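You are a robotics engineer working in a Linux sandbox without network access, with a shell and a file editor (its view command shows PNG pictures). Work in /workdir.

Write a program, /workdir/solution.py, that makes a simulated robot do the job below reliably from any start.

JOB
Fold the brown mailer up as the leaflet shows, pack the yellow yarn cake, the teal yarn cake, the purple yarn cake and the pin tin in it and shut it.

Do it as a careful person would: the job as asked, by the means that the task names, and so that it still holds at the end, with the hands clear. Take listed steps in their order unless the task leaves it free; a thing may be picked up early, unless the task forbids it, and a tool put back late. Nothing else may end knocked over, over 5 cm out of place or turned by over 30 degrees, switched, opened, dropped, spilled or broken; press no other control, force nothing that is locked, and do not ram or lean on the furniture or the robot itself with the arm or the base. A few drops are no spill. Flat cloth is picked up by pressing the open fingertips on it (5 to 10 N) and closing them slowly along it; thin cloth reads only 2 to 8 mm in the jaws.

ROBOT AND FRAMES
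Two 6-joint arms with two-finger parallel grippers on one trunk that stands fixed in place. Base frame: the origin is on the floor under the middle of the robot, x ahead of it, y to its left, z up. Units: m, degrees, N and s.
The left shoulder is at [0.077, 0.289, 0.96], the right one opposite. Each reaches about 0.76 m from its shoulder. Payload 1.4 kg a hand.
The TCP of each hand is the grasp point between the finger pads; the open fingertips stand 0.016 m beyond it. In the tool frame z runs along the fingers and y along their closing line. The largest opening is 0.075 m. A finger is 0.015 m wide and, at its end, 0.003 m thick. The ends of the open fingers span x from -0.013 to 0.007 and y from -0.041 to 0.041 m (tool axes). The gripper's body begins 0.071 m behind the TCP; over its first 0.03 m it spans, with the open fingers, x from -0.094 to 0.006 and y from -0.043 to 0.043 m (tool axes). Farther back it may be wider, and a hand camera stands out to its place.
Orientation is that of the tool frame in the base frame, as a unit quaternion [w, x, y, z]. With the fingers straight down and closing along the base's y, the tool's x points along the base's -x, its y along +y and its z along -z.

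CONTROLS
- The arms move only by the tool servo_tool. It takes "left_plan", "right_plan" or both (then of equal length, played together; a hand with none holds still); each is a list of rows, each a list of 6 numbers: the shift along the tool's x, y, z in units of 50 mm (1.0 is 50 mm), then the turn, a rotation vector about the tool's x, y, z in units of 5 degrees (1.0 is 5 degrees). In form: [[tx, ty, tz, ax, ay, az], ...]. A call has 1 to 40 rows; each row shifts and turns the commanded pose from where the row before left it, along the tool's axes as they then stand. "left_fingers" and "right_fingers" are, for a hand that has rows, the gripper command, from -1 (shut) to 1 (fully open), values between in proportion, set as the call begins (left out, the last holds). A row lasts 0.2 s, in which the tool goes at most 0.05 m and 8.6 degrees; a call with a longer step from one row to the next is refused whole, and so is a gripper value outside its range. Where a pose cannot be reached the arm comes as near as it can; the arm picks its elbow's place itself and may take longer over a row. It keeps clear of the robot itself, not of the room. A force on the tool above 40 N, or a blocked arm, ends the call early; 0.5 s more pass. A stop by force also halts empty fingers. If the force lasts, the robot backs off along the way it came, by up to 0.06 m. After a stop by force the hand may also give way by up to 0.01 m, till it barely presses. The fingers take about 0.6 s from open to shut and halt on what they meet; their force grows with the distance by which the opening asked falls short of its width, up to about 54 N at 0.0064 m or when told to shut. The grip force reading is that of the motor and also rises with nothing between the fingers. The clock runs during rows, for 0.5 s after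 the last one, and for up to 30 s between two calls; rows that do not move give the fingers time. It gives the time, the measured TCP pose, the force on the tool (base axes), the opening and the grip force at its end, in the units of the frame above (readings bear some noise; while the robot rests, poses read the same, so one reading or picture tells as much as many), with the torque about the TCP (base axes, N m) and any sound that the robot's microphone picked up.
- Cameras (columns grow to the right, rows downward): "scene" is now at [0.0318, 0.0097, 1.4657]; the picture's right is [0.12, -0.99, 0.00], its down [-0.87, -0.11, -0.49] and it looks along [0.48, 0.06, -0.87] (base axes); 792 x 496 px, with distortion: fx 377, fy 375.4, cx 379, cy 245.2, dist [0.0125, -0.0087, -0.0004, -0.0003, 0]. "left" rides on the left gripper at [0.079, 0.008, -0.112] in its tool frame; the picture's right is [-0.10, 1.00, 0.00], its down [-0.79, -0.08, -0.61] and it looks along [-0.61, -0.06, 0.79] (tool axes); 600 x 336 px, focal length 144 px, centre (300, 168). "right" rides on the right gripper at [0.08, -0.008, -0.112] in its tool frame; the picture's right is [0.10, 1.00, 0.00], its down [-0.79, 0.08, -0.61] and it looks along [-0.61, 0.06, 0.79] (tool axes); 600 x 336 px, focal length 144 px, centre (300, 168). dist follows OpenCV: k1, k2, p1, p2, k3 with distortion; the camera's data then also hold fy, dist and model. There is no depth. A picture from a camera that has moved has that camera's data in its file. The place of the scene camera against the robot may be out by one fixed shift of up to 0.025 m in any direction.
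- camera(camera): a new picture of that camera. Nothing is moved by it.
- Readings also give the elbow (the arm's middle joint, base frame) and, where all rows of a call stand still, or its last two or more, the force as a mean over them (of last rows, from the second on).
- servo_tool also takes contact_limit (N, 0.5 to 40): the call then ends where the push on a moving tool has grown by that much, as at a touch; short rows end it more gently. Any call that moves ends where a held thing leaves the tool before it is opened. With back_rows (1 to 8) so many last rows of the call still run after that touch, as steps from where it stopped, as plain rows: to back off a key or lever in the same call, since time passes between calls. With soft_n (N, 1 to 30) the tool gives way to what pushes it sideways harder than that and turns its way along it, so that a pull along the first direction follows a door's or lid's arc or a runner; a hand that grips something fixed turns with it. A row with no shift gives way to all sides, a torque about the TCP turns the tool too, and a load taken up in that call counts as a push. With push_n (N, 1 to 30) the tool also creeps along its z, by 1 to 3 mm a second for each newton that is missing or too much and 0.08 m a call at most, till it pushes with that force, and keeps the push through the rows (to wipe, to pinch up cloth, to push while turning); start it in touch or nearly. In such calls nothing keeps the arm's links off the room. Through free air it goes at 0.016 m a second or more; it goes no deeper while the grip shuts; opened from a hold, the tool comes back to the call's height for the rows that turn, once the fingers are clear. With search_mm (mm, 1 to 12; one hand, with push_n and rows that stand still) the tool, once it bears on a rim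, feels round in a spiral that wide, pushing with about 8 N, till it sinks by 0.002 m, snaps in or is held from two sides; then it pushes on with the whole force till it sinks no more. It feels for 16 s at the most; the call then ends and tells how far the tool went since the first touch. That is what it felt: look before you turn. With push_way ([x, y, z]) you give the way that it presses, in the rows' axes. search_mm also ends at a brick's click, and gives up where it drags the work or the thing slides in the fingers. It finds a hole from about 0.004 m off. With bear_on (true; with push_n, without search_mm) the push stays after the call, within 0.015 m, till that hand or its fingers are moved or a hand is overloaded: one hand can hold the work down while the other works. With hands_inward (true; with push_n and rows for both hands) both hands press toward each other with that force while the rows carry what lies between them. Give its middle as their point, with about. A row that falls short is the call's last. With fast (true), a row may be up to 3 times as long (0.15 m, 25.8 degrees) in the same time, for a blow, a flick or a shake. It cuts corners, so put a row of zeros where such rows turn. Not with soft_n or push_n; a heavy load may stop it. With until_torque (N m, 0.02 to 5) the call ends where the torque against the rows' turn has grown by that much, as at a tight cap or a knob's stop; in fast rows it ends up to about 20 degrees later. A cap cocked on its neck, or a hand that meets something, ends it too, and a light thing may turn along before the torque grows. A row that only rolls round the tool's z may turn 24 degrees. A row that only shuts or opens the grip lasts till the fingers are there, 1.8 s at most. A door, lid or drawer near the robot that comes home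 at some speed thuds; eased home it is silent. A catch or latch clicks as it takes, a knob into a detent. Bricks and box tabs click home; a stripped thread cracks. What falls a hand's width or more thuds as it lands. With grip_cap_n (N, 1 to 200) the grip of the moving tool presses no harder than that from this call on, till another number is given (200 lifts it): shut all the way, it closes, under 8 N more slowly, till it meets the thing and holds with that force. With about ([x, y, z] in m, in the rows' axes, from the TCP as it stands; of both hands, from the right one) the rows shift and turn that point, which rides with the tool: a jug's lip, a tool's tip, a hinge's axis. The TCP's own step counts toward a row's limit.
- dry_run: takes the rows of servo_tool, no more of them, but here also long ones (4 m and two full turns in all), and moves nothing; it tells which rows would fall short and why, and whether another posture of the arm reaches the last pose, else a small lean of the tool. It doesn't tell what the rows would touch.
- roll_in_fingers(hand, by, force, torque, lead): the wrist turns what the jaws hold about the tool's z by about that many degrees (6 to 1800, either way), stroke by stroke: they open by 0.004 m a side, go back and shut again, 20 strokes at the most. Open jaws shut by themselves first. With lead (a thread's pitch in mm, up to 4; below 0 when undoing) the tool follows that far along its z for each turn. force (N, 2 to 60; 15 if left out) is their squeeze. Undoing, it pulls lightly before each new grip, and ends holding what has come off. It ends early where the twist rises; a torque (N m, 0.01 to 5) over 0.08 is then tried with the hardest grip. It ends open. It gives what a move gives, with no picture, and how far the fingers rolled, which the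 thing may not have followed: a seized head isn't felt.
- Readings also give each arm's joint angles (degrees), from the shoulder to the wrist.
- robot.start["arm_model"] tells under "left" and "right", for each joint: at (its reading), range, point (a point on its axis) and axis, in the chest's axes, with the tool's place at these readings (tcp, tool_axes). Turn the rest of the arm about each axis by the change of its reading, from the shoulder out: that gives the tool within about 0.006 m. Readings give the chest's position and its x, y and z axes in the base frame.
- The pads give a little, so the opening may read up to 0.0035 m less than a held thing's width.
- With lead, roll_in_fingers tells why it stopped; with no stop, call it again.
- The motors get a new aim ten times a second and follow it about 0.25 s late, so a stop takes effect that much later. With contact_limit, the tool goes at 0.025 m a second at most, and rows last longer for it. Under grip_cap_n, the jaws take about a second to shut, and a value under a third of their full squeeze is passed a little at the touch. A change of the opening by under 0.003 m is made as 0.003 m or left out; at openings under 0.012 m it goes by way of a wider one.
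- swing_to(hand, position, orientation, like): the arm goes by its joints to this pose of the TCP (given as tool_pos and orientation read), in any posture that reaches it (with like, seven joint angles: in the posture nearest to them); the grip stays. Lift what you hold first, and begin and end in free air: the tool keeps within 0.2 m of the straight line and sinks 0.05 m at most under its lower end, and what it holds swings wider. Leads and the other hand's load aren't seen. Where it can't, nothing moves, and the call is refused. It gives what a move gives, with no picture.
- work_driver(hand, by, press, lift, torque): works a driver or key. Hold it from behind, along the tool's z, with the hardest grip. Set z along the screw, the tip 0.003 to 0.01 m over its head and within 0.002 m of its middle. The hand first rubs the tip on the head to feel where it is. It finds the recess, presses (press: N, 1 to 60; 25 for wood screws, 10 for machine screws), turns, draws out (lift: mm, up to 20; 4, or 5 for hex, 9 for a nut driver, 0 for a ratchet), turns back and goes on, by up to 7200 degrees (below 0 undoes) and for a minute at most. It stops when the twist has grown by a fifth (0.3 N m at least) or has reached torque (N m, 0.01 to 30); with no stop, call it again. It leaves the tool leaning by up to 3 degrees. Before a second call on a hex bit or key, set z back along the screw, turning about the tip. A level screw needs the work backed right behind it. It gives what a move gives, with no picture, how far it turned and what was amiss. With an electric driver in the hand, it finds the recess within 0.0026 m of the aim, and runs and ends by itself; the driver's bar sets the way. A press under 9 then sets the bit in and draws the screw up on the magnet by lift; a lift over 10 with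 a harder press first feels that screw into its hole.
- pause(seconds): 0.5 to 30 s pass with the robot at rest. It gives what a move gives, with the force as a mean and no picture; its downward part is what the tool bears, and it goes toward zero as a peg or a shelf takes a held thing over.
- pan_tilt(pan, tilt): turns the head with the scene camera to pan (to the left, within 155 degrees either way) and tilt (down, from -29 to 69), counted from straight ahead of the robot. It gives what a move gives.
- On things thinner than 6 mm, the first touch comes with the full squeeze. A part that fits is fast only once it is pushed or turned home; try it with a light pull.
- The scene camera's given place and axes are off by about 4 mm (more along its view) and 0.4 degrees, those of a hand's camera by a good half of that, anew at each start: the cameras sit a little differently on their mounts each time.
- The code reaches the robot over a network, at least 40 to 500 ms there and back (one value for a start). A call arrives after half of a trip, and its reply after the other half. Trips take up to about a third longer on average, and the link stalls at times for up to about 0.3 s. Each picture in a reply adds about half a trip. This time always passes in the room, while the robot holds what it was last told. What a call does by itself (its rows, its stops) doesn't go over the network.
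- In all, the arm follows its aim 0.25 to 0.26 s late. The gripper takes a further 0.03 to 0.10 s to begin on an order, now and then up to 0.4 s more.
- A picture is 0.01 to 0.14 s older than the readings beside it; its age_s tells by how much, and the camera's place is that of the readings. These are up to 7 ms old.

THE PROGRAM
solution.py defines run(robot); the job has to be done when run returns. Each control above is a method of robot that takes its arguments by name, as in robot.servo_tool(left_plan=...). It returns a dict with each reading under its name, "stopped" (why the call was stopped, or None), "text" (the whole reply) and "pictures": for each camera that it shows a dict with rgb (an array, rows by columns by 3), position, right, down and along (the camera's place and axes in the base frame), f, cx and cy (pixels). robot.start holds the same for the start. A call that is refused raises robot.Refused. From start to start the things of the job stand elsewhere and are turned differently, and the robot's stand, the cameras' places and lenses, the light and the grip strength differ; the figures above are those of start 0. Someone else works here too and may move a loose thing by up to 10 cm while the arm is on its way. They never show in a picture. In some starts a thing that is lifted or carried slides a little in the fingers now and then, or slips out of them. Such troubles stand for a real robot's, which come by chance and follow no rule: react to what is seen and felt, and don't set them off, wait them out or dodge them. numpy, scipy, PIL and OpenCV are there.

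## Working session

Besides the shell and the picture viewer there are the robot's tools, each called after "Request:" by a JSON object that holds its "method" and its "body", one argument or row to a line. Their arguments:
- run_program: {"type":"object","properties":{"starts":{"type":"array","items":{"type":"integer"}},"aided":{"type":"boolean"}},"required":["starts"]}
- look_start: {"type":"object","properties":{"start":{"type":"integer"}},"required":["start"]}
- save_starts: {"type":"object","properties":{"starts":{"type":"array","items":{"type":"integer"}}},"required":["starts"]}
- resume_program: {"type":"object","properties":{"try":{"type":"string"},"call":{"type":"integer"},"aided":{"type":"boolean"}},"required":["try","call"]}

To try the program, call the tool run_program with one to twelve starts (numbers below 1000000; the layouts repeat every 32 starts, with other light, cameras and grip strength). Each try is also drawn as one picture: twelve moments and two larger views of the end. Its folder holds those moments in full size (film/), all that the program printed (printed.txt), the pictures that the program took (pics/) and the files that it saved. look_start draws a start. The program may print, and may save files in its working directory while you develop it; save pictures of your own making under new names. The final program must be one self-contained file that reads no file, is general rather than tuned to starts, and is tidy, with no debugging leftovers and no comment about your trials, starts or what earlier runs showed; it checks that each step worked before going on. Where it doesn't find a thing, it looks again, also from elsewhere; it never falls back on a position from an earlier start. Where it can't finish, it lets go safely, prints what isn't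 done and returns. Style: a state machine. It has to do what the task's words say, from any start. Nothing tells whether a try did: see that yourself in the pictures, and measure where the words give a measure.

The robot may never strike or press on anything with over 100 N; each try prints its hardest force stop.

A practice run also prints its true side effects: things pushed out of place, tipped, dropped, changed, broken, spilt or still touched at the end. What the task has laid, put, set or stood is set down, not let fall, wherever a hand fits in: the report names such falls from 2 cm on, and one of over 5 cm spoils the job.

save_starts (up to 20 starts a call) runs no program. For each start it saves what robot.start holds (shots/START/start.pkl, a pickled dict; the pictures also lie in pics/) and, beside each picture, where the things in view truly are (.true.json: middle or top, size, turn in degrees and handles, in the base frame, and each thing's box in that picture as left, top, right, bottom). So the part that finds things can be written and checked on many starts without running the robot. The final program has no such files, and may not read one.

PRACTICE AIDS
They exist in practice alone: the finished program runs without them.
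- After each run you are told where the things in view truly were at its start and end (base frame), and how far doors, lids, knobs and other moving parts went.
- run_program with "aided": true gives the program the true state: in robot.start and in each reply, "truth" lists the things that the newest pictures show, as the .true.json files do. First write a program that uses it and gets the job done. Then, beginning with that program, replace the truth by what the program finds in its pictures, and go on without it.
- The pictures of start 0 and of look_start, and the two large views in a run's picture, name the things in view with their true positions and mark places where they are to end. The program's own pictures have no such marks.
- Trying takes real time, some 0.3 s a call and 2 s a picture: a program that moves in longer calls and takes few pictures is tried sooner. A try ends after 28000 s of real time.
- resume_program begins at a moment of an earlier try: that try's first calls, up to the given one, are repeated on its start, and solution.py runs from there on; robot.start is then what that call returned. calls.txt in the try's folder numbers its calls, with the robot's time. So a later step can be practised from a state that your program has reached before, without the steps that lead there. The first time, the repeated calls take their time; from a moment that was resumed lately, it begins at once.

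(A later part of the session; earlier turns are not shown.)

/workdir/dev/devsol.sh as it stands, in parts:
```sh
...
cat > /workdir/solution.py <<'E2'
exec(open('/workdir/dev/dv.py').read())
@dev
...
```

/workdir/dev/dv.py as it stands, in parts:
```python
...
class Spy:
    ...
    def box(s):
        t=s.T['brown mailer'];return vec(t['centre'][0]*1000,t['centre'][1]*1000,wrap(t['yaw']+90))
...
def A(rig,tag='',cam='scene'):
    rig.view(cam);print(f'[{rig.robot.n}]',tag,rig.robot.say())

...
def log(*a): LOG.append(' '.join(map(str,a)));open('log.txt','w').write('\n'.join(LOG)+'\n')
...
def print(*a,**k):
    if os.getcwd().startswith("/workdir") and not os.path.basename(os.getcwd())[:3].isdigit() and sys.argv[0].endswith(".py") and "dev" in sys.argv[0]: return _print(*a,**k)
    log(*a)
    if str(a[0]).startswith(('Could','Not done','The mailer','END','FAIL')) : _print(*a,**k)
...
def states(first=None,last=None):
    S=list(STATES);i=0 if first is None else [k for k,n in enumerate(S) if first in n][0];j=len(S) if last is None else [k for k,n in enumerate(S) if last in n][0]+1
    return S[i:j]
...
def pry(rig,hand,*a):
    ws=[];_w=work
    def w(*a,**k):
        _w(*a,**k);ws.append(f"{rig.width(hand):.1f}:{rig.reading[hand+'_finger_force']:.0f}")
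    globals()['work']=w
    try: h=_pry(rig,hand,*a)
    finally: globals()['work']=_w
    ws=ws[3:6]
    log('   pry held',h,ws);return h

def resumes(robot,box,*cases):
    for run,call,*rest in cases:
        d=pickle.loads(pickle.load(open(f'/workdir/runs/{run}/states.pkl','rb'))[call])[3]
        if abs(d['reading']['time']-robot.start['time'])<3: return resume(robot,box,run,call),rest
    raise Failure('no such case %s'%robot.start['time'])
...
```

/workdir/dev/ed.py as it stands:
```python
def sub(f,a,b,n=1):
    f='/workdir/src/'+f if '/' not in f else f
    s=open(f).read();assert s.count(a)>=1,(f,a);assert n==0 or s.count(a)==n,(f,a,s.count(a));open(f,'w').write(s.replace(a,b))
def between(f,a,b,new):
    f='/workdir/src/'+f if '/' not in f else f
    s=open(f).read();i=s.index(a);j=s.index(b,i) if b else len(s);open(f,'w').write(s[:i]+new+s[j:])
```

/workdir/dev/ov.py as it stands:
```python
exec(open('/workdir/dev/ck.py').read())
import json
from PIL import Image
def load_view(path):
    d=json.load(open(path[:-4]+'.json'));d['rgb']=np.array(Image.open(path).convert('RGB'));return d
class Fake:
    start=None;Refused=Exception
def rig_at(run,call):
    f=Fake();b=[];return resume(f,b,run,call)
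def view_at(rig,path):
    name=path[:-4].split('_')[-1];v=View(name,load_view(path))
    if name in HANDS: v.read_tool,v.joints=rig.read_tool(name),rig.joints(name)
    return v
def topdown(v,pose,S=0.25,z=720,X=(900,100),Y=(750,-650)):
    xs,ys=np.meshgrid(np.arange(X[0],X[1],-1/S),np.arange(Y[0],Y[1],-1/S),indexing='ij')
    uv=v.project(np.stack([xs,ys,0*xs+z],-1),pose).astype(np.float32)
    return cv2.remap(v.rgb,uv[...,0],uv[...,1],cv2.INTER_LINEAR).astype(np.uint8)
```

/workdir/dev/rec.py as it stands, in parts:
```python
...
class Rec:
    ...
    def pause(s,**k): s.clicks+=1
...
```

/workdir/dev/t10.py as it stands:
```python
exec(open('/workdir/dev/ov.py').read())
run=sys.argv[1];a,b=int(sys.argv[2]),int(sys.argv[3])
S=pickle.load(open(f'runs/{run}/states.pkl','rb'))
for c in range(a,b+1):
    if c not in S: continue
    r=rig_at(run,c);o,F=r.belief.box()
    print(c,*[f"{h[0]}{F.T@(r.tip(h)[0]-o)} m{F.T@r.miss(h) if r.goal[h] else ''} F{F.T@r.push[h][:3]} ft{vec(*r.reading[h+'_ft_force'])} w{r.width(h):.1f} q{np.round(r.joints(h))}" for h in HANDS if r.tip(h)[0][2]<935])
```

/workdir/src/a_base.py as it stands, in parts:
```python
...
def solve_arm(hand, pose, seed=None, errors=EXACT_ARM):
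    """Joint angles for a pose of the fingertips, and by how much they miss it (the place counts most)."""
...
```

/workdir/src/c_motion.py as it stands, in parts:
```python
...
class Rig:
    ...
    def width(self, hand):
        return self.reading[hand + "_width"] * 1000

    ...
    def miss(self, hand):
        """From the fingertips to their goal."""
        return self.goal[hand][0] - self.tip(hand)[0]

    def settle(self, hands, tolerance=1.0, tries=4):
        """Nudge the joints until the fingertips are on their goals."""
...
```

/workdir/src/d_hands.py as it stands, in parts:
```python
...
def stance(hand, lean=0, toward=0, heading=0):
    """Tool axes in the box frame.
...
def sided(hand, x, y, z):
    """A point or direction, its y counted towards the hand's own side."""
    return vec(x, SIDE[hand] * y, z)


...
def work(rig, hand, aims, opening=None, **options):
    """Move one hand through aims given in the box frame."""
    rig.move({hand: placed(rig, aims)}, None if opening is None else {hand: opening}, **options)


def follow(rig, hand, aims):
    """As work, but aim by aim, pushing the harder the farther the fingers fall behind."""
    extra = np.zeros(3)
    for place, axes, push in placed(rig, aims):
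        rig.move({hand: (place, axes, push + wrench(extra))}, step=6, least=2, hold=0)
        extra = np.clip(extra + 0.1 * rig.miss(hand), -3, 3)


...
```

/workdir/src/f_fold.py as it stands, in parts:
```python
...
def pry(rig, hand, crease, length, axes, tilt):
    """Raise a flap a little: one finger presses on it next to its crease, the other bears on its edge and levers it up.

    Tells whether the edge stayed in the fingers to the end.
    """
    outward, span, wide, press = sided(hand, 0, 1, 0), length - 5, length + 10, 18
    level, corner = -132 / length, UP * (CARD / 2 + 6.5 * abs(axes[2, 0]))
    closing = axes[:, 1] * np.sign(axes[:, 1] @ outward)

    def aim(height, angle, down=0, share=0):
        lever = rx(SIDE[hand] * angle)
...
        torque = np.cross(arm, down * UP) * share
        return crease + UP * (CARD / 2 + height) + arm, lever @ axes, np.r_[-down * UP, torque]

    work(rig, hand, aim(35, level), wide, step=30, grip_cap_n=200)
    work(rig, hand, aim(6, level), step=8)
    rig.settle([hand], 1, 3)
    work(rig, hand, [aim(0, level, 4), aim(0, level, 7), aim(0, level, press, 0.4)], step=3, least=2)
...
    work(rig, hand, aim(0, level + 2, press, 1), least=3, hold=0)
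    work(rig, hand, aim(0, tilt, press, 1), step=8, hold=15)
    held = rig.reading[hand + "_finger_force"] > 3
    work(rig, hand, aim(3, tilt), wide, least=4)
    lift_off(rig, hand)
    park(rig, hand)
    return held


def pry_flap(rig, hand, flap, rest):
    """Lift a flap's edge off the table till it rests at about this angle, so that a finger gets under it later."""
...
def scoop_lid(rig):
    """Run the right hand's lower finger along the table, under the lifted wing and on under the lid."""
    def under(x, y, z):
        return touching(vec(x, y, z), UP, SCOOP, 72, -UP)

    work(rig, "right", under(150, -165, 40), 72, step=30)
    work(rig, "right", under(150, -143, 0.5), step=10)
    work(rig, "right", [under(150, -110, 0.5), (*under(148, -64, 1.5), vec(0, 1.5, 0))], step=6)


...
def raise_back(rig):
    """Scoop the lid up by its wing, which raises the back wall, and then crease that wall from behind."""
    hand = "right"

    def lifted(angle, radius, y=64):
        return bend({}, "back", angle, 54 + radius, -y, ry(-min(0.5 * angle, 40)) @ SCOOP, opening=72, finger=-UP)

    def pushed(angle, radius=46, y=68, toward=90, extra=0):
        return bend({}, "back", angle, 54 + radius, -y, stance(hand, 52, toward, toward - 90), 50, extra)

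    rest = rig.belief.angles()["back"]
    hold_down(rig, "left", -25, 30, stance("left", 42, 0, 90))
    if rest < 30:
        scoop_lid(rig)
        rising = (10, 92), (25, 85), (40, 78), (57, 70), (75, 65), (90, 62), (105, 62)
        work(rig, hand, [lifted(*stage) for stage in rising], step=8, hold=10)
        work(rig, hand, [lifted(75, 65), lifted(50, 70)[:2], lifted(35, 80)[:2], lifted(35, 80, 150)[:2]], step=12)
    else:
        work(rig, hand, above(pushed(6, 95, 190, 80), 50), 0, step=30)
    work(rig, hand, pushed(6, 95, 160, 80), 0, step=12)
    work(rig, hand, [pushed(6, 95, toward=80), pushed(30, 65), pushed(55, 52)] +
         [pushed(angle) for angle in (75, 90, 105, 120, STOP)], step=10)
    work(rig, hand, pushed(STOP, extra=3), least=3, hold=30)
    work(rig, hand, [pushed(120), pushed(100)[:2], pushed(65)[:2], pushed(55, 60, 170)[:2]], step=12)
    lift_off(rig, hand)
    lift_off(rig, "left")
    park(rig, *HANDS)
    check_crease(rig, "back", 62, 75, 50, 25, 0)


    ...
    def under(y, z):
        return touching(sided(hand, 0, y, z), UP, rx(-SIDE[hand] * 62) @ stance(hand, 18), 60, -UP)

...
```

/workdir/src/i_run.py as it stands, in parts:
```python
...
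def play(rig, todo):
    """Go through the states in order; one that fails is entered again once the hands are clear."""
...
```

```bash
cd /workdir; cat runs/124_start149/log.txt runs/123_start159/log.txt; python3 dev/t10.py 124_start149 121 134 | cut -c1-200; python3 dev/t10.py 123_start159 194 204 | sed 's/q\[[^]]*\]//' | cut -c1-200;  python3 dev/mont.py 123 2 1.2 scene right; ls runs/124_start149/film
```

```text
   pry held False ['38.5:6', '38.5:5', '37.1:0']
  [134] box[ 379. -105.    3.] e[-0.8 -1.  -0. ]
FAILURE the right wing stands at -2 degrees only
END call 134
[196] w5 box[436. -22.   1.] front:26 Rw:15
[199] w6 box[437. -22.   2.] back:6 lid:1 Rw:28
[202] w7 box[433. -22.   1.] back:88 lid:2 Rw:32
FAILURE enough
END call 204
121
122 r[ 181.9 -107.7   39.9] m[-1.9 -2.7  0.1] F[0. 0. 0.] ft[-3.3 -0.8  0.4] w53.6 q[11. 44. 94.  8. 91.  4.]
123 r[ 180.2 -109.1   10.6] m[-0.2 -1.3  0.4] F[0. 0. 0.] ft[-0.6 -0.4  2.1] w53.6 q[11. 47. 95.  4. 91.  4.]
126 r[ 180.3 -110.9   10.8] m[-0.3  0.6  0.2] F[0. 0. 0.] ft[ 3.6 -0.3 -2.1] w53.6 q[11. 47. 96.  3. 91.  4.]
127 r[ 169.1 -111.4   -1.9] m[10.9  1.1  6.9] F[  0.   0. -18.] ft[ 0.  -0.8 13.1] w53.6 q[11. 48. 96.  4. 91.  4.]
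128 r[ 170.  -110.6   -0.5] m[10.   0.2  5.5] F[  0.   0. -18.] ft[1.1 1.  8.9] w38.5 q[11. 48. 96.  4. 91.  4.]
129 r[ 168.9 -110.7   -0.3] m[11.1  0.5  6.2] F[  0.   0. -18.] ft[0.8 0.3 8.4] w38.5 q[11. 48. 96.  5. 92.  4.]
130 r[ 169.6 -103.3    9.2] m[10.4 -0.8  8.5] F[  0.   0. -18.] ft[-0.8 -2.8 13.7] w37.1 q[ 24.  56.  83.  18. 126.   1.]
131 r[ 183.2 -107.1   26. ] m[-3.2  3.  -5.4] F[0. 0. 0.] ft[ 0.3 -0.2 -2.6] w53.9 q[ 24.  56.  82.  17. 128.  -0.]
132 r[161.3 -86.2  83.7] m[-0.1 -0.7  2.2] F[0. 0. 0.] ft[ 2.1  1.1 -1.8] w53.9 q[ 27.  47.  83.  28. 128.   4.]
133
134
194 l[-31.2  32.3  -2.2] m[ 6.2 -2.3  7.2] F[  0.   0. -18.] ft[ 0.9 -0.8 18.7] w0.0  r[ 153.8 -147.8   70.9] m[ 0.7 -0.2  3.6] F[0. 0. 0.] ft[-6.2  1.6  1.7] w71.7 q[-4. 71. 56. 32. 28. 19.]
195 l[-31.2  32.3  -2.2] m[ 6.2 -2.3  7.2] F[  0.   0. -18.] ft[ 1.5 -1.  17.8] w0.0  r[ 153.1 -127.5   34.5] m[1.5 1.5 0.5] F[0. 0. 0.] ft[ 0.1 -1.8  2.2] w71.7 q[-2. 74. 58. 22. 28. 24.]
196 l[-31.2  32.3  -2.2] m[ 6.2 -2.3  7.2] F[  0.   0. -18.] ft[ 1.5 -1.  17.8] w0.0  r[ 153.1 -127.5   34.5] m[1.5 1.5 0.5] F[0. 0. 0.] ft[ 0.1 -1.8  2.2] w71.7 q[-2. 74. 58. 22. 28. 24.]
197 l[-31.2  32.3  -2.2] m[ 6.2 -2.3  7.2] F[  0.   0. -18.] ft[ 1.5 -1.  17.8] w0.0  r[ 153.1 -127.5   34.5] m[1.5 1.5 0.5] F[0. 0. 0.] ft[ 0.1 -1.8  2.2] w71.7 q[-2. 74. 58. 22. 28. 24.]
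198 l[-31.2  32.2  -2. ] m[ 6.2 -2.2  7. ] F[  0.   0. -18.] ft[ 0.1 -1.1 18. ] w0.0  r[159.2 -54.8  35.7] m[-6.6  7.8  0.3] F[0.  1.5 0. ] ft[ 6.9 -4.1 -3. ] w71.7 q[ 6. 72. 65.  4. 34. 38.]
199 l[-31.2  32.2  -2. ] m[ 6.2 -2.2  7. ] F[  0.   0. -18.] ft[ 0.1 -1.1 18. ] w0.0  r[159.2 -54.8  35.7] m[-6.6  7.8  0.3] F[0.  1.5 0. ] ft[ 6.9 -4.1 -3. ] w71.7 q[ 6. 72. 65.  4. 34. 38.]
200 l[-31.2  32.2  -2. ] m[ 6.2 -2.2  7. ] F[  0.   0. -18.] ft[ 0.1 -1.1 18. ] w0.0  r[159.2 -54.8  35.7] m[-6.6  7.8  0.3] F[0.  1.5 0. ] ft[ 6.9 -4.1 -3. ] w71.7 q[ 6. 72. 65.  4. 34. 38.]
201 l[-33.3  32.   -1.6] m[ 8.3 -2.   6.6] F[  0.   0. -18.] ft[-0.8 -0.1 19.3] w0.0  r[ 41.9 -62.8  87.4] m[-14.4  15.8   4.3] F[-2.4  0.  -0.6] ft[ 5.6 -5.1 -2.6] w72.1 q[  8.  46. 133. -74.  42.  3
202 l[-33.3  32.   -1.6] m[ 8.3 -2.   6.6] F[  0.   0. -18.] ft[-0.8 -0.1 19.3] w0.0  r[ 41.9 -62.8  87.4] m[-14.4  15.8   4.3] F[-2.4  0.  -0.6] ft[ 5.6 -5.1 -2.6] w72.1 q[  8.  46. 133. -74.  42.  3
203 l[-33.3  32.   -1.6] m[ 8.3 -2.   6.6] F[  0.   0. -18.] ft[-0.8 -0.1 19.3] w0.0  r[ 41.9 -62.8  87.4] m[-14.4  15.8   4.3] F[-2.4  0.  -0.6] ft[ 5.6 -5.1 -2.6] w72.1 q[  8.  46. 133. -74.  42.  3
204 l[-33.2  31.9  -1.6] m[ 8.2 -1.9  6.6] F[  0.   0. -18.] ft[-0.7 -1.  19.2] w0.0  r[ 116.  -132.8   76.4] m[ 0.5 -0.2  0.2] F[0. 0. 0.] ft[-3.1  1.1 -0.3] w71.7 q[ -3.  54.  94. -11.  28.  23.]
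/workdir/runs/123_start159 (1900, 2380) 7
00_0s.png
01_18s.png
02_37s.png
03_58s.png
04_78s.png
05_101s.png
06_113s.png
07_143s.png
08_171s.png
09_202s.png
10_235s.png
11_249s.png
```

View /workdir/dev/m.png

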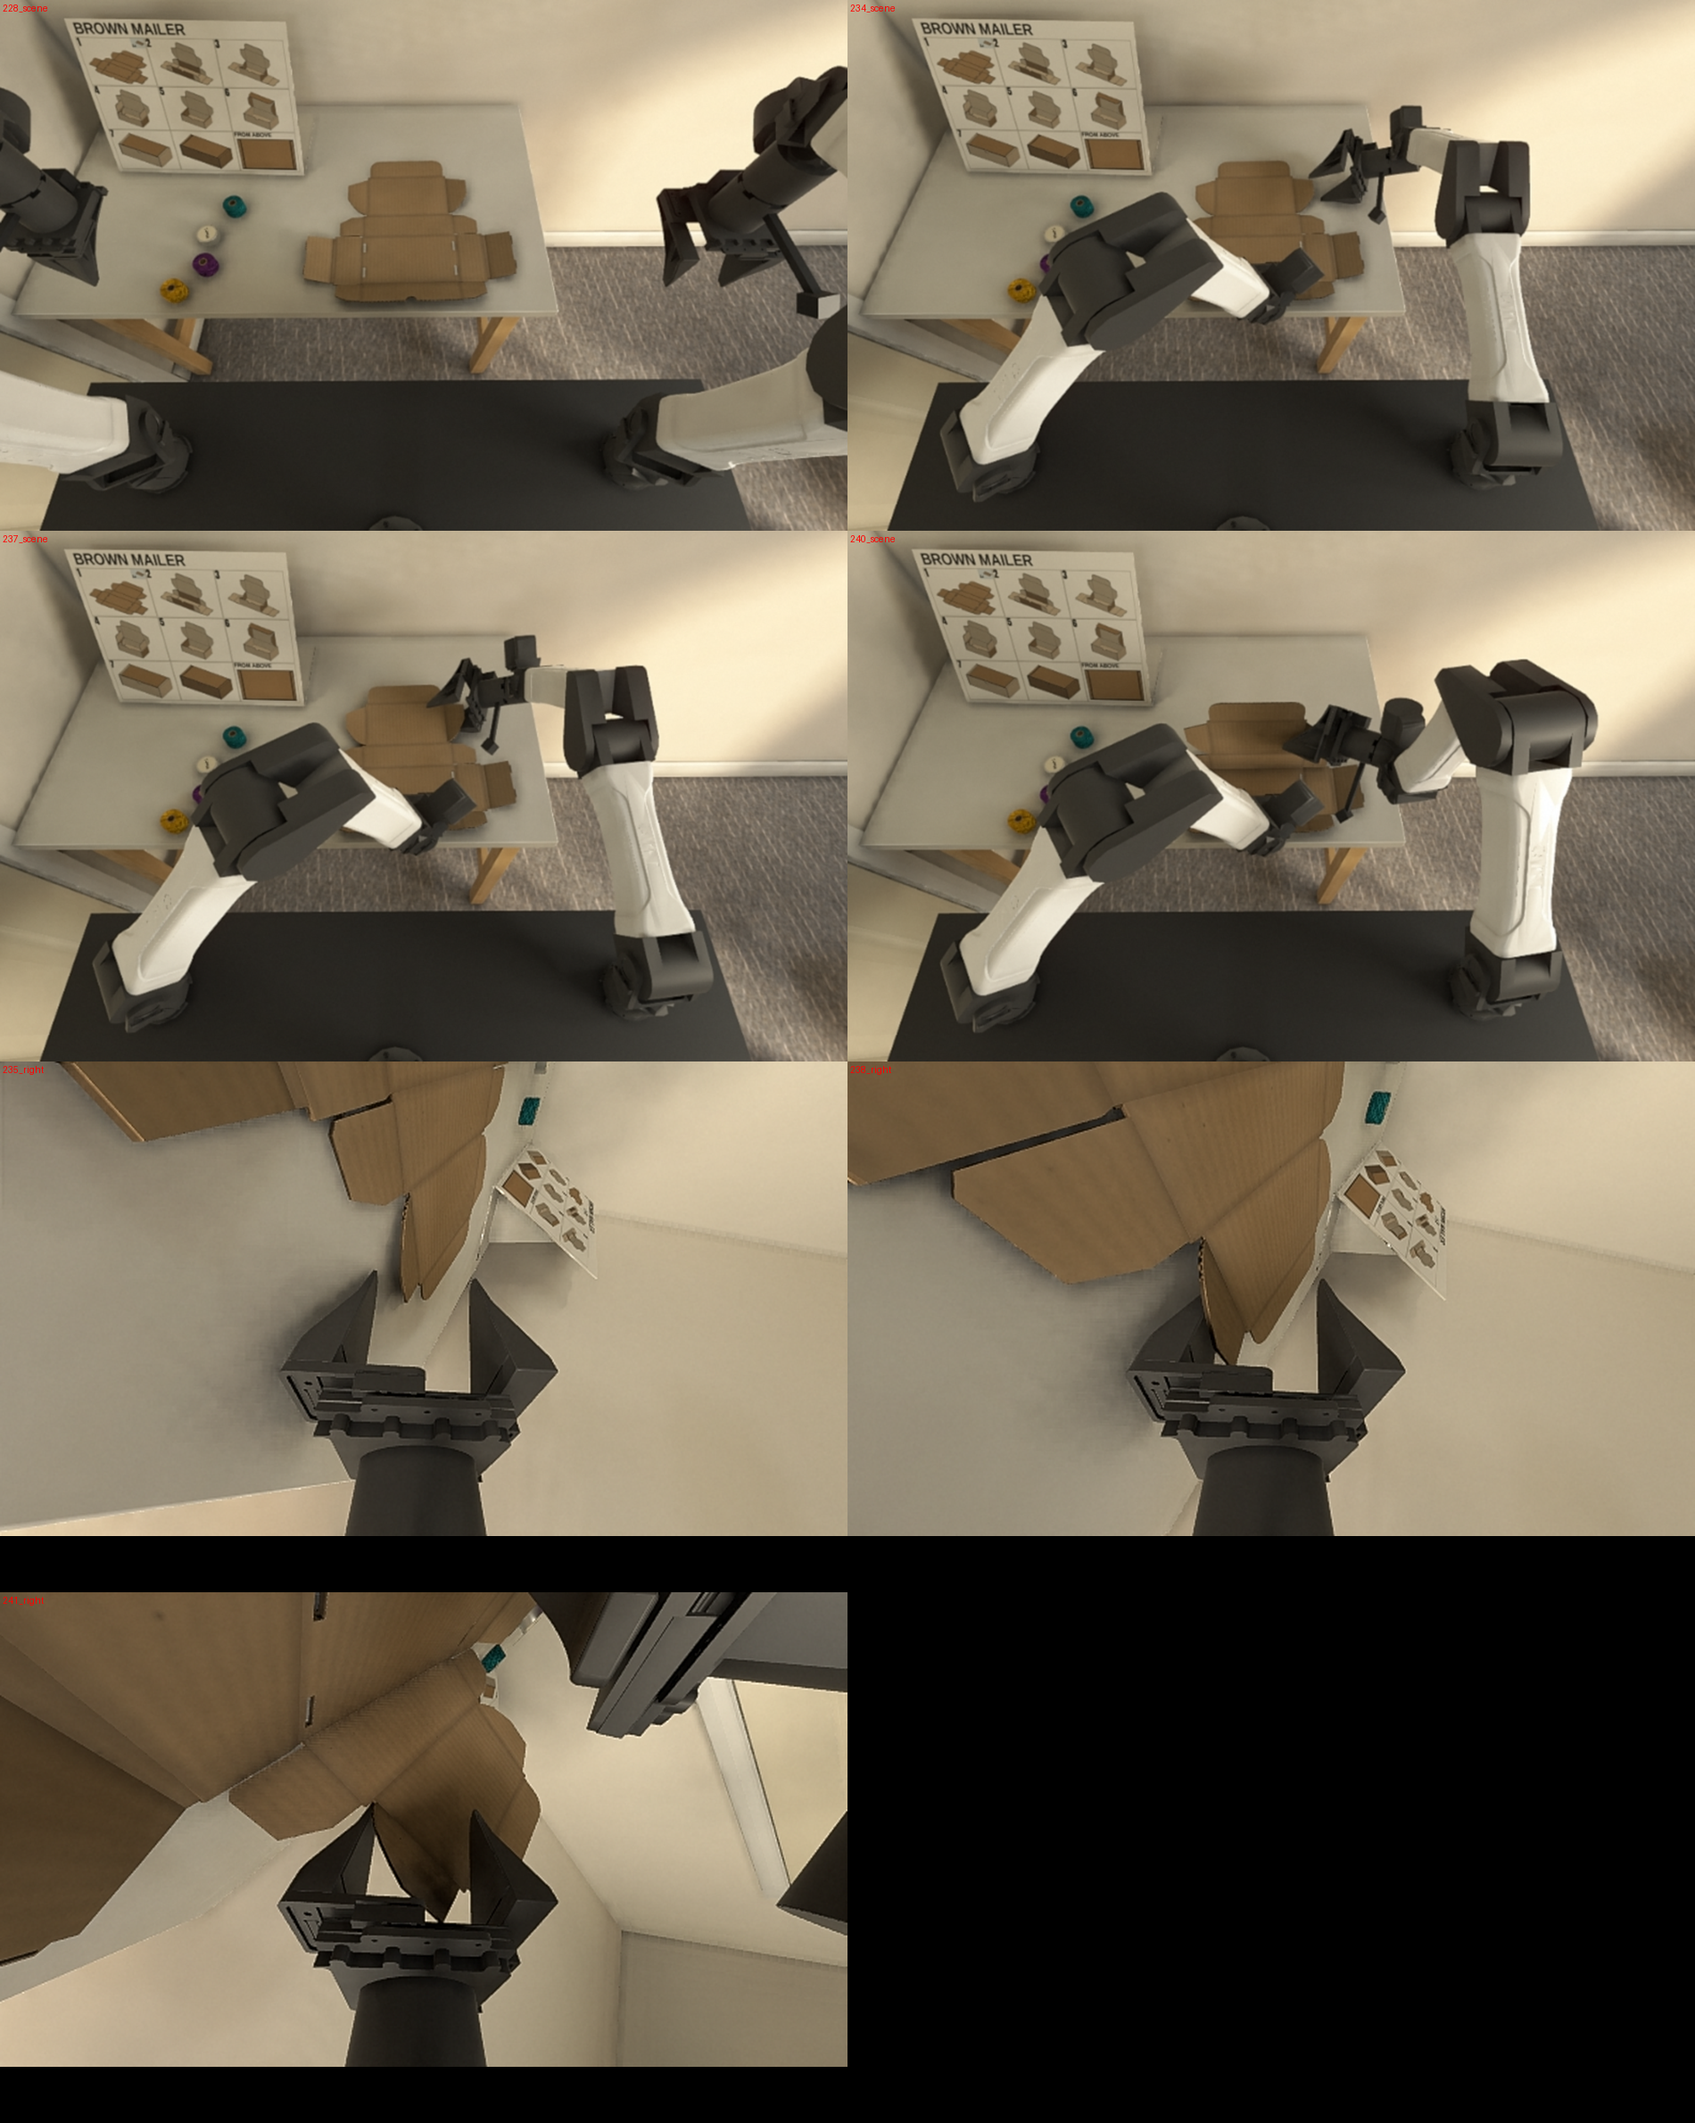

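```bash
cd /workdir; python3 - <<'E'
exec(open('/workdir/dev/ed.py').read())
sub('f_fold.py','''    work(rig, hand, aim(0, level, press, 0.4), span - 1.5, hold=3)
''','''    work(rig, hand, aim(0, level, press, 0.4), span + 2, hold=3)
    work(rig, hand, aim(0, level, press, 1), least=3, hold=1)
    work(rig, hand, aim(0, level, press, 1), span - 1.5, hold=3)
''')
sub('f_fold.py','(*under(148, -64, 1.5), vec(0, 1.5, 0))','(*under(148, -64, 4), vec(0, 1.5, 0))')
sub('f_fold.py','''        work(rig, hand, [lifted(*stage) for stage in rising], step=8, hold=10)
''','''        follow(rig, hand, [lifted(*stage) for stage in rising])
        rig.reading = rig.robot.pause(seconds=1.5)
''')
sub('/workdir/dev/dv.py','ws=ws[3:6]','ws=ws[3:8]')
E
cat > solution.py <<'E'
exec(open('/workdir/dev/dv.py').read())
@dev
def run(robot,box):
    rig,r=resumes(robot,box,('122_start159',190,1),('122_start149',121,0))
    if r[0]:
        raise_back(rig)
        play(rig,states("raise the front wall"))
    else:
        pry_flap(rig,"right","wing",15)
        play(rig,states("lift the right edge","raise the front wall"))
E
```

```text
(no output)
```

Request:
{"method": "resume_program", "body": {
  "try": "122_start149",
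  "call": 121,
  "aided": true
}}

```text
start 149: the program ran to its end; ended at 250 s after 13 calls; force stops 0; side effects: none; picture: runs/125_start149/film.png
truly, at the start (base frame, m): brown mailer middle [0.438, -0.264, 0.721], turned -15.0 degrees; yellow yarn cake middle [0.37, -0.434, 0.734], turned 167.0 degrees; brown mailer inside top [0.439, -0.26, 0.723], turned -15.0 degrees; teal yarn cake middle [0.576, -0.459, 0.734], turned 64.0 degrees; purple yarn cake middle [0.356, 0.023, 0.734], turned -97.0 degrees; pin tin middle [0.33, 0.092, 0.73], turned -118.0 degrees; brown mailer left front ear middle [0.303, -0.309, 0.721], turned to -0.0 degrees (shut 90.0, open 0.0); brown mailer front wall middle [0.417, -0.342, 0.721], turned to 0.0 degrees (shut 90.0, open 0.0); brown mailer left lid wing middle [0.378, -0.081, 0.721], turned to 0.0 degrees (shut 90.0, open 0.0); brown mailer left outer wall middle [0.318, -0.231, 0.721], turned to -0.0 degrees (shut 90.0, open 0.0); brown mailer left wall top middle [0.289, -0.224, 0.721], turned to -0.0 degrees (shut 90.0, open 0.0); brown mailer left back ear middle [0.345, -0.157, 0.721], turned to 0.0 degrees (shut 90.0, open 0.0); brown mailer left inner wall middle [0.261, -0.216, 0.721], turned to -0.0 degrees (shut 90.0, open 0.0); brown mailer lid middle [0.48, -0.11, 0.721], turned to -0.0 degrees (shut 90.0, open 0.0); brown mailer tuck flap middle [0.5, -0.038, 0.721], turned to -0.0 degrees (shut 90.0, open 0.0); brown mailer right front ear middle [0.532, -0.372, 0.721], turned to -0.0 degrees (shut 90.0, open 0.0)
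truly, at the end (base frame, m): brown mailer middle [0.379, -0.105, 0.722], turned -87.0 degrees; yellow yarn cake middle [0.37, -0.434, 0.734], turned 167.0 degrees; brown mailer inside top [0.383, -0.105, 0.723], turned -87.0 degrees; teal yarn cake middle [0.576, -0.459, 0.734], turned 64.0 degrees; purple yarn cake middle [0.311, -0.391, 0.734], turned -81.0 degrees; pin tin middle [0.402, 0.351, 0.73], turned -117.0 degrees; brown mailer right inner wall middle [0.388, -0.289, 0.722], turned to 0.0 degrees (shut 90.0, open 0.0); brown mailer right front ear middle [0.306, -0.228, 0.722], turned to 0.1 degrees (shut 90.0, open 0.0); brown mailer right wall top middle [0.387, -0.26, 0.722], turned to 0.1 degrees (shut 90.0, open 0.0); brown mailer right outer wall middle [0.385, -0.23, 0.722], turned to 0.0 degrees (shut 90.0, open 0.0); brown mailer right back ear middle [0.464, -0.22, 0.722], turned to 0.1 degrees (shut 90.0, open 0.0); brown mailer front wall middle [0.298, -0.109, 0.722], turned to 0.0 degrees (shut 90.0, open 0.0); brown mailer right lid wing middle [0.544, -0.203, 0.722], turned to 0.0 degrees (shut 90.0, open 0.0); brown mailer left inner wall middle [0.369, 0.079, 0.722], turned to 0.0 degrees (shut 90.0, open 0.0); brown mailer back wall middle [0.459, -0.101, 0.722], turned to -0.0 degrees (shut 90.0, open 0.0); brown mailer left wall top middle [0.371, 0.049, 0.722], turned to -0.0 degrees (shut 90.0, open 0.0)
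truly, parts that move: brown mailer left front ear turns from 90 (shut) to 0 (open) degrees: -0 at the start, -0 to -0 on the way, -0 at the end; brown mailer front wall turns from 90 (shut) to 0 (open) degrees: 0 at the start, 0 to 0 on the way, 0 at the end; brown mailer left lid wing turns from 90 (shut) to 0 (open) degrees: 0 at the start, 0 to 0 on the way, 0 at the end; brown mailer left outer wall turns from 90 (shut) to 0 (open) degrees: -0 at the start, -0 to -0 on the way, -0 at the end; brown mailer left wall top turns from 90 (shut) to 0 (open) degrees: -0 at the start, -0 to -0 on the way, -0 at the end; brown mailer left back ear turns from 90 (shut) to 0 (open) degrees: 0 at the start, 0 to 0 on the way, 0 at the end; brown mailer left inner wall turns from 90 (shut) to 0 (open) degrees: -0 at the start, -0 to -0 on the way, 0 at the end; brown mailer lid turns from 90 (shut) to 0 (open) degrees: -0 at the start, -0 to -0 on the way, 0 at the end
FAILURE the right wing stands at -2 degrees only
END call 134
```

```bash
cd /workdir; cat runs/125_start149/log.txt; python3 dev/t10.py 125_start149 126 134 | cut -c1-200
```

```text
   pry held False ['41.6:5', '41.3:4', '37.8:3', '37.8:3', '36.7:0']
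  [134] box[ 379. -105.    3.] e[-0.8 -1.3 -0.1]
FAILURE the right wing stands at -2 degrees only
END call 134
126 r[ 171.1 -110.2   -0.8] m[ 8.9 -0.2  5.9] F[  0.   0. -18.] ft[2.4 0.2 8.8] w41.6 q[11. 48. 96.  4. 90.  4.]
127 r[ 171.  -110.5   -0.8] m[9.  0.2 5.9] F[  0.   0. -18.] ft[1.6 1.7 9. ] w41.3 q[11. 48. 96.  4. 90.  4.]
128 r[ 171.1 -111.7   -0.2] m[8.9 1.4 5.3] F[  0.   0. -18.] ft[2.5 2.7 7.8] w37.8 q[11. 48. 96.  4. 91.  4.]
129 r[ 169.7 -111.5   -0.1] m[10.3  1.4  6. ] F[  0.   0. -18.] ft[0.8 0.1 7.3] w37.8 q[11. 48. 96.  5. 92.  4.]
130 r[ 170.7 -104.4    9.3] m[9.3 0.3 8.3] F[  0.   0. -18.] ft[-0.7 -2.9 13.5] w36.7 q[ 24.  57.  82.  18. 126.   1.]
131 r[ 183.8 -106.6   26.9] m[-3.8  2.5 -6.2] F[0. 0. 0.] ft[ 0.6 -0.2 -2.5] w53.9 q[ 24.  56.  81.  17. 128.  -0.]
132 r[164.8 -85.   88.7] m[-3.5 -1.9 -2.9] F[0. 0. 0.] ft[ 4.1  2.5 -1. ] w53.9 q[ 27.  46.  83.  27. 128.   3.]
133
134
```

```bash
cd /workdir; for r in 128:111:117 159:128:134 159:140:146 132:112:119 159:153:159; do IFS=: read s a b <<< $r; echo $s; python3 dev/t10.py 122_start$s $a $b | cut -c1-140; done; python3 dev/t10.py 125_start149 122 126 | cut -c1-200
```

```text
128
111 r[ 168.3 -112.4   11.2] m[-0.3  0.6 -0.2] F[0. 0. 0.] ft[-5.5 -2.4  1.2] w52.0 q[17. 61. 68. 23. 97. 17.]
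112 r[ 160.7 -115.9   -0.4] m[7.3 4.1 5.3] F[  0.   0. -18.] ft[-1.   0.7 15.4] w52.0 q[17. 62. 68. 23. 97. 17.]
113 r[ 161.5 -113.9   -0.1] m[6.5 2.  5. ] F[  0.   0. -18.] ft[-4.9 -1.4 13.7] w39.8 q[17. 62. 68. 23. 97. 17.]
114 r[ 161.2 -114.     0.4] m[6.8 2.4 5.4] F[  0.   0. -18.] ft[-4.1 -2.1 14.8] w39.8 q[18. 63. 66. 25. 98. 17.]
115 r[ 162.  -105.7   10.8] m[6.  0.4 7.7] F[  0.   0. -18.] ft[-3.9 -3.4 12.1] w39.5 q[ 28.  81.  31.  52. 129.  14.]
116 r[ 175.4 -101.6   35. ] m[ -7.4  -3.8 -13.5] F[0. 0. 0.] ft[ 4.8  3.4 -2.5] w51.5 q[ 28.  79.  31.  50. 131.  13.]
117 r[154.6 -81.5  97.5] m[ -5.4  -6.6 -10.8] F[0. 0. 0.] ft[5.2 3.2 0. ] w51.5 q[ 31.  73.  30.  60. 131.  17.]
159
128 r[ 167.6 -112.1   10.4] m[0.4 0.3 0.6] F[0. 0. 0.] ft[-4.6 -2.7  0.8] w52.2 q[18. 57. 78. 12. 95. 17.]
129 r[ 161.  -112.8   -0.5] m[7.  1.  5.4] F[  0.   0. -18.] ft[ 2.6  0.7 14.5] w52.0 q[18. 58. 78. 13. 96. 17.]
130 r[ 162.2 -112.9    1.1] m[5.8 1.1 3.8] F[  0.   0. -18.] ft[2.3 0.6 7.5] w39.1 q[18. 57. 78. 13. 96. 17.]
131 r[ 160.7 -112.3    0.7] m[7.3 0.6 5.1] F[  0.   0. -18.] ft[-2.5 -1.4 11.7] w38.9 q[19. 58. 77. 14. 97. 17.]
132 r[ 162.7 -103.8   10.5] m[ 5.3 -1.5  7.9] F[  0.   0. -18.] ft[-3.2 -3.1 14.7] w37.6 q[ 29.  76.  42.  44. 128.  16.]
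133 r[ 171.9 -106.3   29.5] m[-3.9  1.  -8. ] F[0. 0. 0.] ft[ 2.5  1.3 -2.6] w51.7 q[ 29.  75.  41.  45. 130.  15.]
134 r[150.8 -86.7  90.9] m[-1.6 -1.4 -4.2] F[0. 0. 0.] ft[-1.4 -1.7 -2. ] w51.7 q[ 32.  68.  40.  55. 129.  18.]
159
140 r[ 167.9 -110.9   10.6] m[ 0.1 -0.9  0.4] F[0. 0. 0.] ft[ 2.4  1.  -2.3] w51.7 q[18. 56. 78. 12. 95. 17.]
141 r[ 159.  -113.    -0.7] m[9.  1.2 5.7] F[  0.   0. -18.] ft[-0.2  2.  13.3] w51.3 q[18. 57. 79. 13. 95. 17.]
142 r[ 159.8 -112.7   -0. ] m[8.2 0.9 5. ] F[  0.   0. -18.] ft[-5.5 -0.4 11.7] w38.9 q[18. 57. 79. 13. 95. 17.]
143 r[ 159.2 -112.4    0.6] m[8.8 0.7 5.3] F[  0.   0. -18.] ft[-3.2 -0.9 12.8] w38.9 q[18. 58. 77. 15. 97. 17.]
144 r[ 161.6 -103.4   12. ] m[ 6.4 -2.   6.4] F[  0.   0. -18.] ft[-3.2 -2.5 15.5] w38.8 q[ 29.  76.  41.  45. 128.  16.]
145 r[ 169.6 -107.4   26. ] m[-1.6  2.1 -4.5] F[0. 0. 0.] ft[-1.2 -0.3 -1.1] w51.9 q[ 29.  75.  42.  44. 130.  15.]
146 r[149.4 -85.7  91.2] m[-0.2 -2.5 -4.5] F[0. 0. 0.] ft[-2.1 -0.7 -1.6] w51.9 q[ 32.  67.  41.  54. 129.  18.]
132
112
113
114
115
116 r[ 169.4 -105.9   37.1] m[-1.4 -5.9  2.8] F[0. 0. 0.] ft[-4.5 -2.   1. ] w51.8 q[19. 51. 82. 17. 98. 20.]
117 r[ 168.6 -109.8    6. ] m[-0.6 -2.1  5. ] F[0. 0. 0.] ft[1.5 1.  0.9] w51.8 q[19. 55. 83. 13. 98. 21.]
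119 r[ 168.2 -112.1   11.7] m[-0.2  0.3 -0.8] F[0. 0. 0.] ft[ 5.4  0.6 -2.7] w51.8 q[18. 54. 83. 14. 98. 21.]
159
154 r[   0.2 -185.3    8.2] m[-0.2 -0.6 -0.5] F[0. 0. 0.] ft[1.2 0.4 0.4] w58.8 q[11. 46. 97. 33. 85. 11.]
155 r[  -2.3 -185.9   -1.2] m[2.3 0.1 3. ] F[  0.   0. -18.] ft[ 2.3 -0.2 19.7] w58.7 q[11. 47. 98. 32. 86. 11.]
156 r[  -2.  -187.    -0.7] m[2.  1.2 2.4] F[  0.   0. -18.] ft[ 2.9  1.1 12.5] w46.9 q[11. 47. 98. 32. 86. 11.]
157 r[  -2.2 -186.8    0.1] m[2.2 1.  2.6] F[  0.   0. -18.] ft[-0.5 -1.2 12.5] w46.9 q[12. 47. 97. 32. 88. 12.]
158 r[  -1.4 -176.2   16.9] m[ 1.4 -1.5  4.3] F[  0.   0. -18.] ft[-2.5 -2.5 16.3] w46.7 q[ 29.  67.  66.  68. 123.  36.]
159 r[  -1.5 -181.5   27. ] m[ 1.5  3.8 -2.9] F[0. 0. 0.] ft[-0.1 -1.1 -1.9] w58.7 q[ 29.  66.  65.  70. 124.  36.]
122 r[ 182.8 -107.2   40.4] m[-2.8 -3.1 -0.4] F[0. 0. 0.] ft[-3.4 -0.8  0.5] w53.6 q[11. 44. 94.  8. 91.  4.]
123 r[ 179.6 -109.1   10.1] m[ 0.4 -1.2  1. ] F[0. 0. 0.] ft[-1.1 -0.1  2.1] w53.6 q[11. 47. 96.  3. 91.  4.]
124 r[ 180.1 -110.9   10.8] m[-0.1  0.5  0.2] F[0. 0. 0.] ft[ 0.4  0.6 -0.3] w53.6 q[11. 47. 96.  3. 91.  4.]
125 r[ 170.4 -111.1   -1.6] m[9.6 0.8 6.6] F[  0.   0. -18.] ft[-0.2  0.8 12.7] w53.6 q[11. 49. 96.  4. 91.  4.]
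126 r[ 171.1 -110.2   -0.8] m[ 8.9 -0.2  5.9] F[  0.   0. -18.] ft[2.4 0.2 8.8] w41.6 q[11. 48. 96.  4. 90.  4.]
```

```bash
cd /workdir; cat dev/t9.py | head -20; python3 dev/t9.py | tr '\n' ';' | cut -c1-2500; cat > dev/t20.py <<'E'
exec(open('/workdir/dev/ov.py').read())
for place in [(380,-105),(390,-20),(400,-60),(410,-20),(425,-20),(432,-20)]:
    out=[]
    for lean in (0,10,15,20,25,30,35):
        axes=stance('right',lean);hand='right';outward=sided(hand,0,1,0);corner=UP*(1.5+6.5*abs(axes[2,0]));closing=axes[:,1]*np.sign(axes[:,1]@outward)
        lever=rx(-32);arm=lever@(corner+outward*3.5+closing*19.4)
        j,m=solve_arm(hand,(vec(*place,720)+vec(166,-87.2,1.5)+arm,lever@axes));out.append(f'{lean}:{j[2]:.0f}/{m:.0f}')
    print(place,*out)
E
python3 dev/t20.py
```

```text
exec(open('/workdir/dev/ck.py').read())
L=pickle.load(open('/workdir/dev/layouts.pkl','rb'))
for k,(pl,it,lf,ed,pic) in sorted(L.items()):
    s=Site(720,ed,lf)
    far=[(x,y) for x in range(350,461,5) for y in range(-20,-161,-5) if apart(s.stand(),vec(x,y,0),BLANK_AREA).min()>=12 and x>=ed[0]+95]
    print(k,np.round(pl),'flat',s.places[0][:2],'tray',s.places[1][:2],'edges',np.round(ed),'edge@',round(ed[0]-s.places[0][0]),round(ed[0]-s.places[1][0]),'leaf',np.round(lf[0][:2]),round(lf[1]),min(far,key=lambda p:abs(p[0]-390)+.7*abs(p[1]+20)) if far else None)
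0 [440. -56.  -3.] flat [430. -20.] tray [390. -20.] edges [ 324. -396.] edge@ -106 -66 leaf [602. 132.] -4 (420, -20);1 [ 445. -104.   -3.] flat [390. -20.] tray [390. -20.] edges [ 276. -446.] edge@ -114 -114 leaf [607.  99.] -2 (390, -20);2 [289. -13. -10.] flat [390. -20.] tray [390. -20.] edges [ 200. -346.] edge@ -190 -190 leaf [538. 228.] 7 (390, -20);3 [320. 105.   4.] flat [390. -20.] tray [390. -20.] edges [ 228. -296.] edge@ -162 -162 leaf [566. 238.] 6 (390, -20);4 [390. -33. -18.] flat [390. -20.] tray [390. -20.] edges [ 274. -446.] edge@ -116 -116 leaf [609. 114.] 0 (390, -20);5 [305.   3.   7.] flat [390. -20.] tray [390. -20.] edges [ 206. -346.] edge@ -184 -184 leaf [546. 185.] 16 (390, -20);6 [ 436. -224.   95.] flat [390. -75.] tray [390. -20.] edges [ 226. -498.] edge@ -164 -164 leaf [555.  70.] 0 (390, -75);7 [476. -74.   0.] flat [390. -20.] tray [390. -20.] edges [ 278. -396.] edge@ -112 -112 leaf [637. 186.] 4 (390, -20);8 [ 488. -113.  116.] flat [390. -20.] tray [390. -20.] edges [ 274. -396.] edge@ -116 -116 leaf [546. 178.] -10 (390, -20);9 [499.   0. 104.] flat [390. -20.] tray [390. -20.] edges [ 272. -346.] edge@ -118 -118 leaf [634. 216.] -2 (390, -20);10 [461. -19. -16.] flat [390. -20.] tray [390. -20.] edges [ 274. -398.] edge@ -116 -116 leaf [595. 178.] -6 (390, -20);11 [385. -40. -49.] flat [375. -25.] tray [390. -20.] edges [ 222. -446.] edge@ -153 -168 leaf [595.  73.] 6 (375, -25);12 [384. -15.  12.] flat [390. -20.] tray [390. -20.] edges [ 278 -396] edge@ -112 -112 leaf [642. 130.] 9 (390, -20);13 [434. -90. -90.] flat [ 390. -105.] tray [390. -20.] edges [ 198. -496.] edge@ -192 -192 leaf [533.  42.] 0 (390, -105);14 [375.  47. -16.] flat [390. -20.] tray [390. -20.] edges [ 202. -346.] edge@ -188 -188 leaf [482. 181.] -4 (390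, -20);15 [414. -38.  13.] flat [390. -20.] tray [390. -20.] edges [ 278. -396.] edge@ -112 -112 leaf [619. 137.] 16 (390, -20);16 [334.  -5.   3.] flat [390. -20.] tray [390. -20.] edges [ 200. -394.] edge@ -190 -190 leaf [539. 160.] 6 (390, -20);17 [338. -87. -15.] flat [390. -20.] tray [390. -20.] edges [ 226. -446.] edge@ -164 -164 leaf [538. 137.] -2 (390, -20);18 [301. -89. -10.] flat [390. -20.] tray [390. -20.] edges [ 206. -396.] edge@ -184 -184 leaf [521. 142.] 0 (390, -20);19 [ 516. -100. -115.] flat [390. -20.] tray [390. -20.] edges [ 274. -448.] edge@ -116 -116 leaf [641. 148.] 0 (390, -20);20 [325.  73.  -1.] flat [390. -20.] tray [390. -20.] edges [ 200. -346.] edge@ -190 -19
(380, -105) 0:30/7 10:30/0 15:49/0 20:63/0 25:74/0 30:83/0 35:91/0
(390, -20) 0:30/14 10:30/8 15:30/5 20:30/2 25:40/0 30:56/0 35:68/0
(400, -60) 0:30/13 10:30/6 15:30/3 20:31/0 25:52/0 30:65/0 35:75/0
(410, -20) 0:30/17 10:30/10 15:30/7 20:30/4 25:30/1 30:45/0 35:60/0
(425, -20) 0:30/19 10:30/12 15:30/9 20:30/6 25:30/3 30:33/0 35:52/0
(432, -20) 0:30/20 10:30/13 15:30/10 20:30/7 25:30/4 30:30/1 35:48/0
```

```bash
cd /workdir; cat > solution.py <<'E'
exec(open('/workdir/dev/dv.py').read())
def probe(rig,hand,crease,length,axes,press,up,lv=0):
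    outward, span, wide = sided(hand, 0, 1, 0), length - 5, length + 10
    level, corner = -132 / length+lv, UP * (CARD / 2 + 6.5 * abs(axes[2, 0]))
    closing = axes[:, 1] * np.sign(axes[:, 1] @ outward)
    def aim(height, angle, down=0, share=0):
        lever = rx(SIDE[hand] * angle)
        arm = lever @ (corner + outward * 3.5 + closing * span / 2)
        torque = np.cross(arm, down * UP) * share
        return crease + UP * (CARD / 2 + height) + arm, lever @ axes, np.r_[-down * UP, torque]
    out=[]
    def say():
        o,F=rig.belief.box();p,R=rig.tip(hand);cl=R[:,1]*np.sign(R[:,1]@F@outward)
        out.append(f"w{rig.width(hand):.1f} f{rig.reading[hand+'_finger_force']:.1f} r{np.arcsin(cl[2])/RAD:.1f} m{F.T@rig.miss(hand)} z{rig.reading[hand+'_ft_force'][2]:.0f}")
    work(rig, hand, aim(20, level), wide, step=30, grip_cap_n=200)
    work(rig, hand, aim(6, level), step=8)
    rig.settle([hand], 1, 3)
    work(rig, hand, [aim(0, level, 4), aim(0, level, 7), aim(0, level, press, 0.4)], step=3, least=2)
    work(rig, hand, aim(0, level, press, 0.4), span + 2, hold=3);say()
    work(rig, hand, aim(0, level+up, press, 1), least=3, hold=1);say()
    work(rig, hand, aim(0, level+up, press, 1), span - 1.5, hold=3);say()
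    work(rig, hand, aim(0, level+up+5, press, 1), least=3, hold=1);say()
    work(rig, hand, aim(0, level, press, 1), least=3, hold=1)
    work(rig, hand, aim(3, level), wide, least=4)
    log(press,up,lv,' | '.join(out))
@dev
def run(robot,box):
    rig,r=resumes(robot,box,('122_start149',121,0))
    for press,up,lv in ((18,2,0),(26,0,0),(26,2,0),(26,4,0),(18,4,0),(26,0,2)):
        probe(rig,'right',sided('right',168,87.2,0),43.8,stance('right',30),press,up,lv)
    A(rig)
E
```

```text
(no output)
```

Request:
{"method": "resume_program", "body": {
  "try": "122_start149",
  "call": 121,
  "aided": true
}}

```text
start 149: the program ran to its end; ended at 329 s after 72 calls; force stops 0; side effects: none; picture: runs/126_start149/film.png
truly, at the start (base frame, m): brown mailer middle [0.438, -0.264, 0.721], turned -15.0 degrees; yellow yarn cake middle [0.37, -0.434, 0.734], turned 167.0 degrees; brown mailer inside top [0.439, -0.26, 0.723], turned -15.0 degrees; teal yarn cake middle [0.576, -0.459, 0.734], turned 64.0 degrees; purple yarn cake middle [0.356, 0.023, 0.734], turned -97.0 degrees; pin tin middle [0.33, 0.092, 0.73], turned -118.0 degrees; brown mailer left front ear middle [0.303, -0.309, 0.721], turned to -0.0 degrees (shut 90.0, open 0.0); brown mailer front wall middle [0.417, -0.342, 0.721], turned to 0.0 degrees (shut 90.0, open 0.0); brown mailer left lid wing middle [0.378, -0.081, 0.721], turned to 0.0 degrees (shut 90.0, open 0.0); brown mailer left outer wall middle [0.318, -0.231, 0.721], turned to -0.0 degrees (shut 90.0, open 0.0); brown mailer left wall top middle [0.289, -0.224, 0.721], turned to -0.0 degrees (shut 90.0, open 0.0); brown mailer left back ear middle [0.345, -0.157, 0.721], turned to 0.0 degrees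 (shut 90.0, open 0.0); brown mailer left inner wall middle [0.261, -0.216, 0.721], turned to -0.0 degrees (shut 90.0, open 0.0); brown mailer lid middle [0.48, -0.11, 0.721], turned to -0.0 degrees (shut 90.0, open 0.0); brown mailer tuck flap middle [0.5, -0.038, 0.721], turned to -0.0 degrees (shut 90.0, open 0.0); brown mailer right front ear middle [0.532, -0.372, 0.721], turned to -0.0 degrees (shut 90.0, open 0.0)
truly, at the end (base frame, m): brown mailer middle [0.375, -0.105, 0.722], turned -87.0 degrees; yellow yarn cake middle [0.37, -0.434, 0.734], turned 167.0 degrees; brown mailer inside top [0.379, -0.105, 0.723], turned -87.0 degrees; teal yarn cake middle [0.576, -0.459, 0.734], turned 64.0 degrees; purple yarn cake middle [0.311, -0.391, 0.734], turned -81.0 degrees; pin tin middle [0.402, 0.351, 0.73], turned -117.0 degrees; brown mailer right lid wing middle [0.541, -0.202, 0.722], turned to 0.0 degrees (shut 90.0, open 0.0); brown mailer right back ear middle [0.461, -0.219, 0.722], turned to 0.2 degrees (shut 90.0, open 0.0); brown mailer lid middle [0.534, -0.096, 0.721], turned to 0.0 degrees (shut 90.0, open 0.0); brown mailer tuck flap middle [0.609, -0.091, 0.722], turned to 0.4 degrees (shut 90.0, open 0.0); brown mailer back wall middle [0.455, -0.1, 0.722], turned to -0.0 degrees (shut 90.0, open 0.0); brown mailer right outer wall middle [0.382, -0.23, 0.722], turned to 0.0 degrees (shut 90.0, open 0.0); brown mailer right wall top middle [0.384, -0.26, 0.722], turned to 0.1 degrees (shut 90.0, open 0.0); brown mailer right inner wall middle [0.386, -0.289, 0.722], turned to -0.0 degrees (shut 90.0, open 0.0); brown mailer left lid wing middle [0.529, 0.01, 0.722], turned to 0.0 degrees (shut 90.0, open 0.0); brown mailer right front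 ear middle [0.303, -0.228, 0.722], turned to 0.1 degrees (shut 90.0, open 0.0)
truly, parts that move: brown mailer left front ear turns from 90 (shut) to 0 (open) degrees: -0 at the start, -0 to -0 on the way, -0 at the end; brown mailer front wall turns from 90 (shut) to 0 (open) degrees: 0 at the start, 0 to 0 on the way, 0 at the end; brown mailer left lid wing turns from 90 (shut) to 0 (open) degrees: 0 at the start, 0 to 0 on the way, 0 at the end; brown mailer left outer wall turns from 90 (shut) to 0 (open) degrees: -0 at the start, -0 to -0 on the way, -0 at the end; brown mailer left wall top turns from 90 (shut) to 0 (open) degrees: -0 at the start, -0 to -0 on the way, -0 at the end; brown mailer left back ear turns from 90 (shut) to 0 (open) degrees: 0 at the start, 0 to 0.1 on the way, 0.1 at the end; brown mailer left inner wall turns from 90 (shut) to 0 (open) degrees: -0 at the start, -0 to -0 on the way, 0 at the end; brown mailer lid turns from 90 (shut) to 0 (open) degrees: -0 at the start, -0 to 0.1 on the way, 0 at the end
END call 193
```

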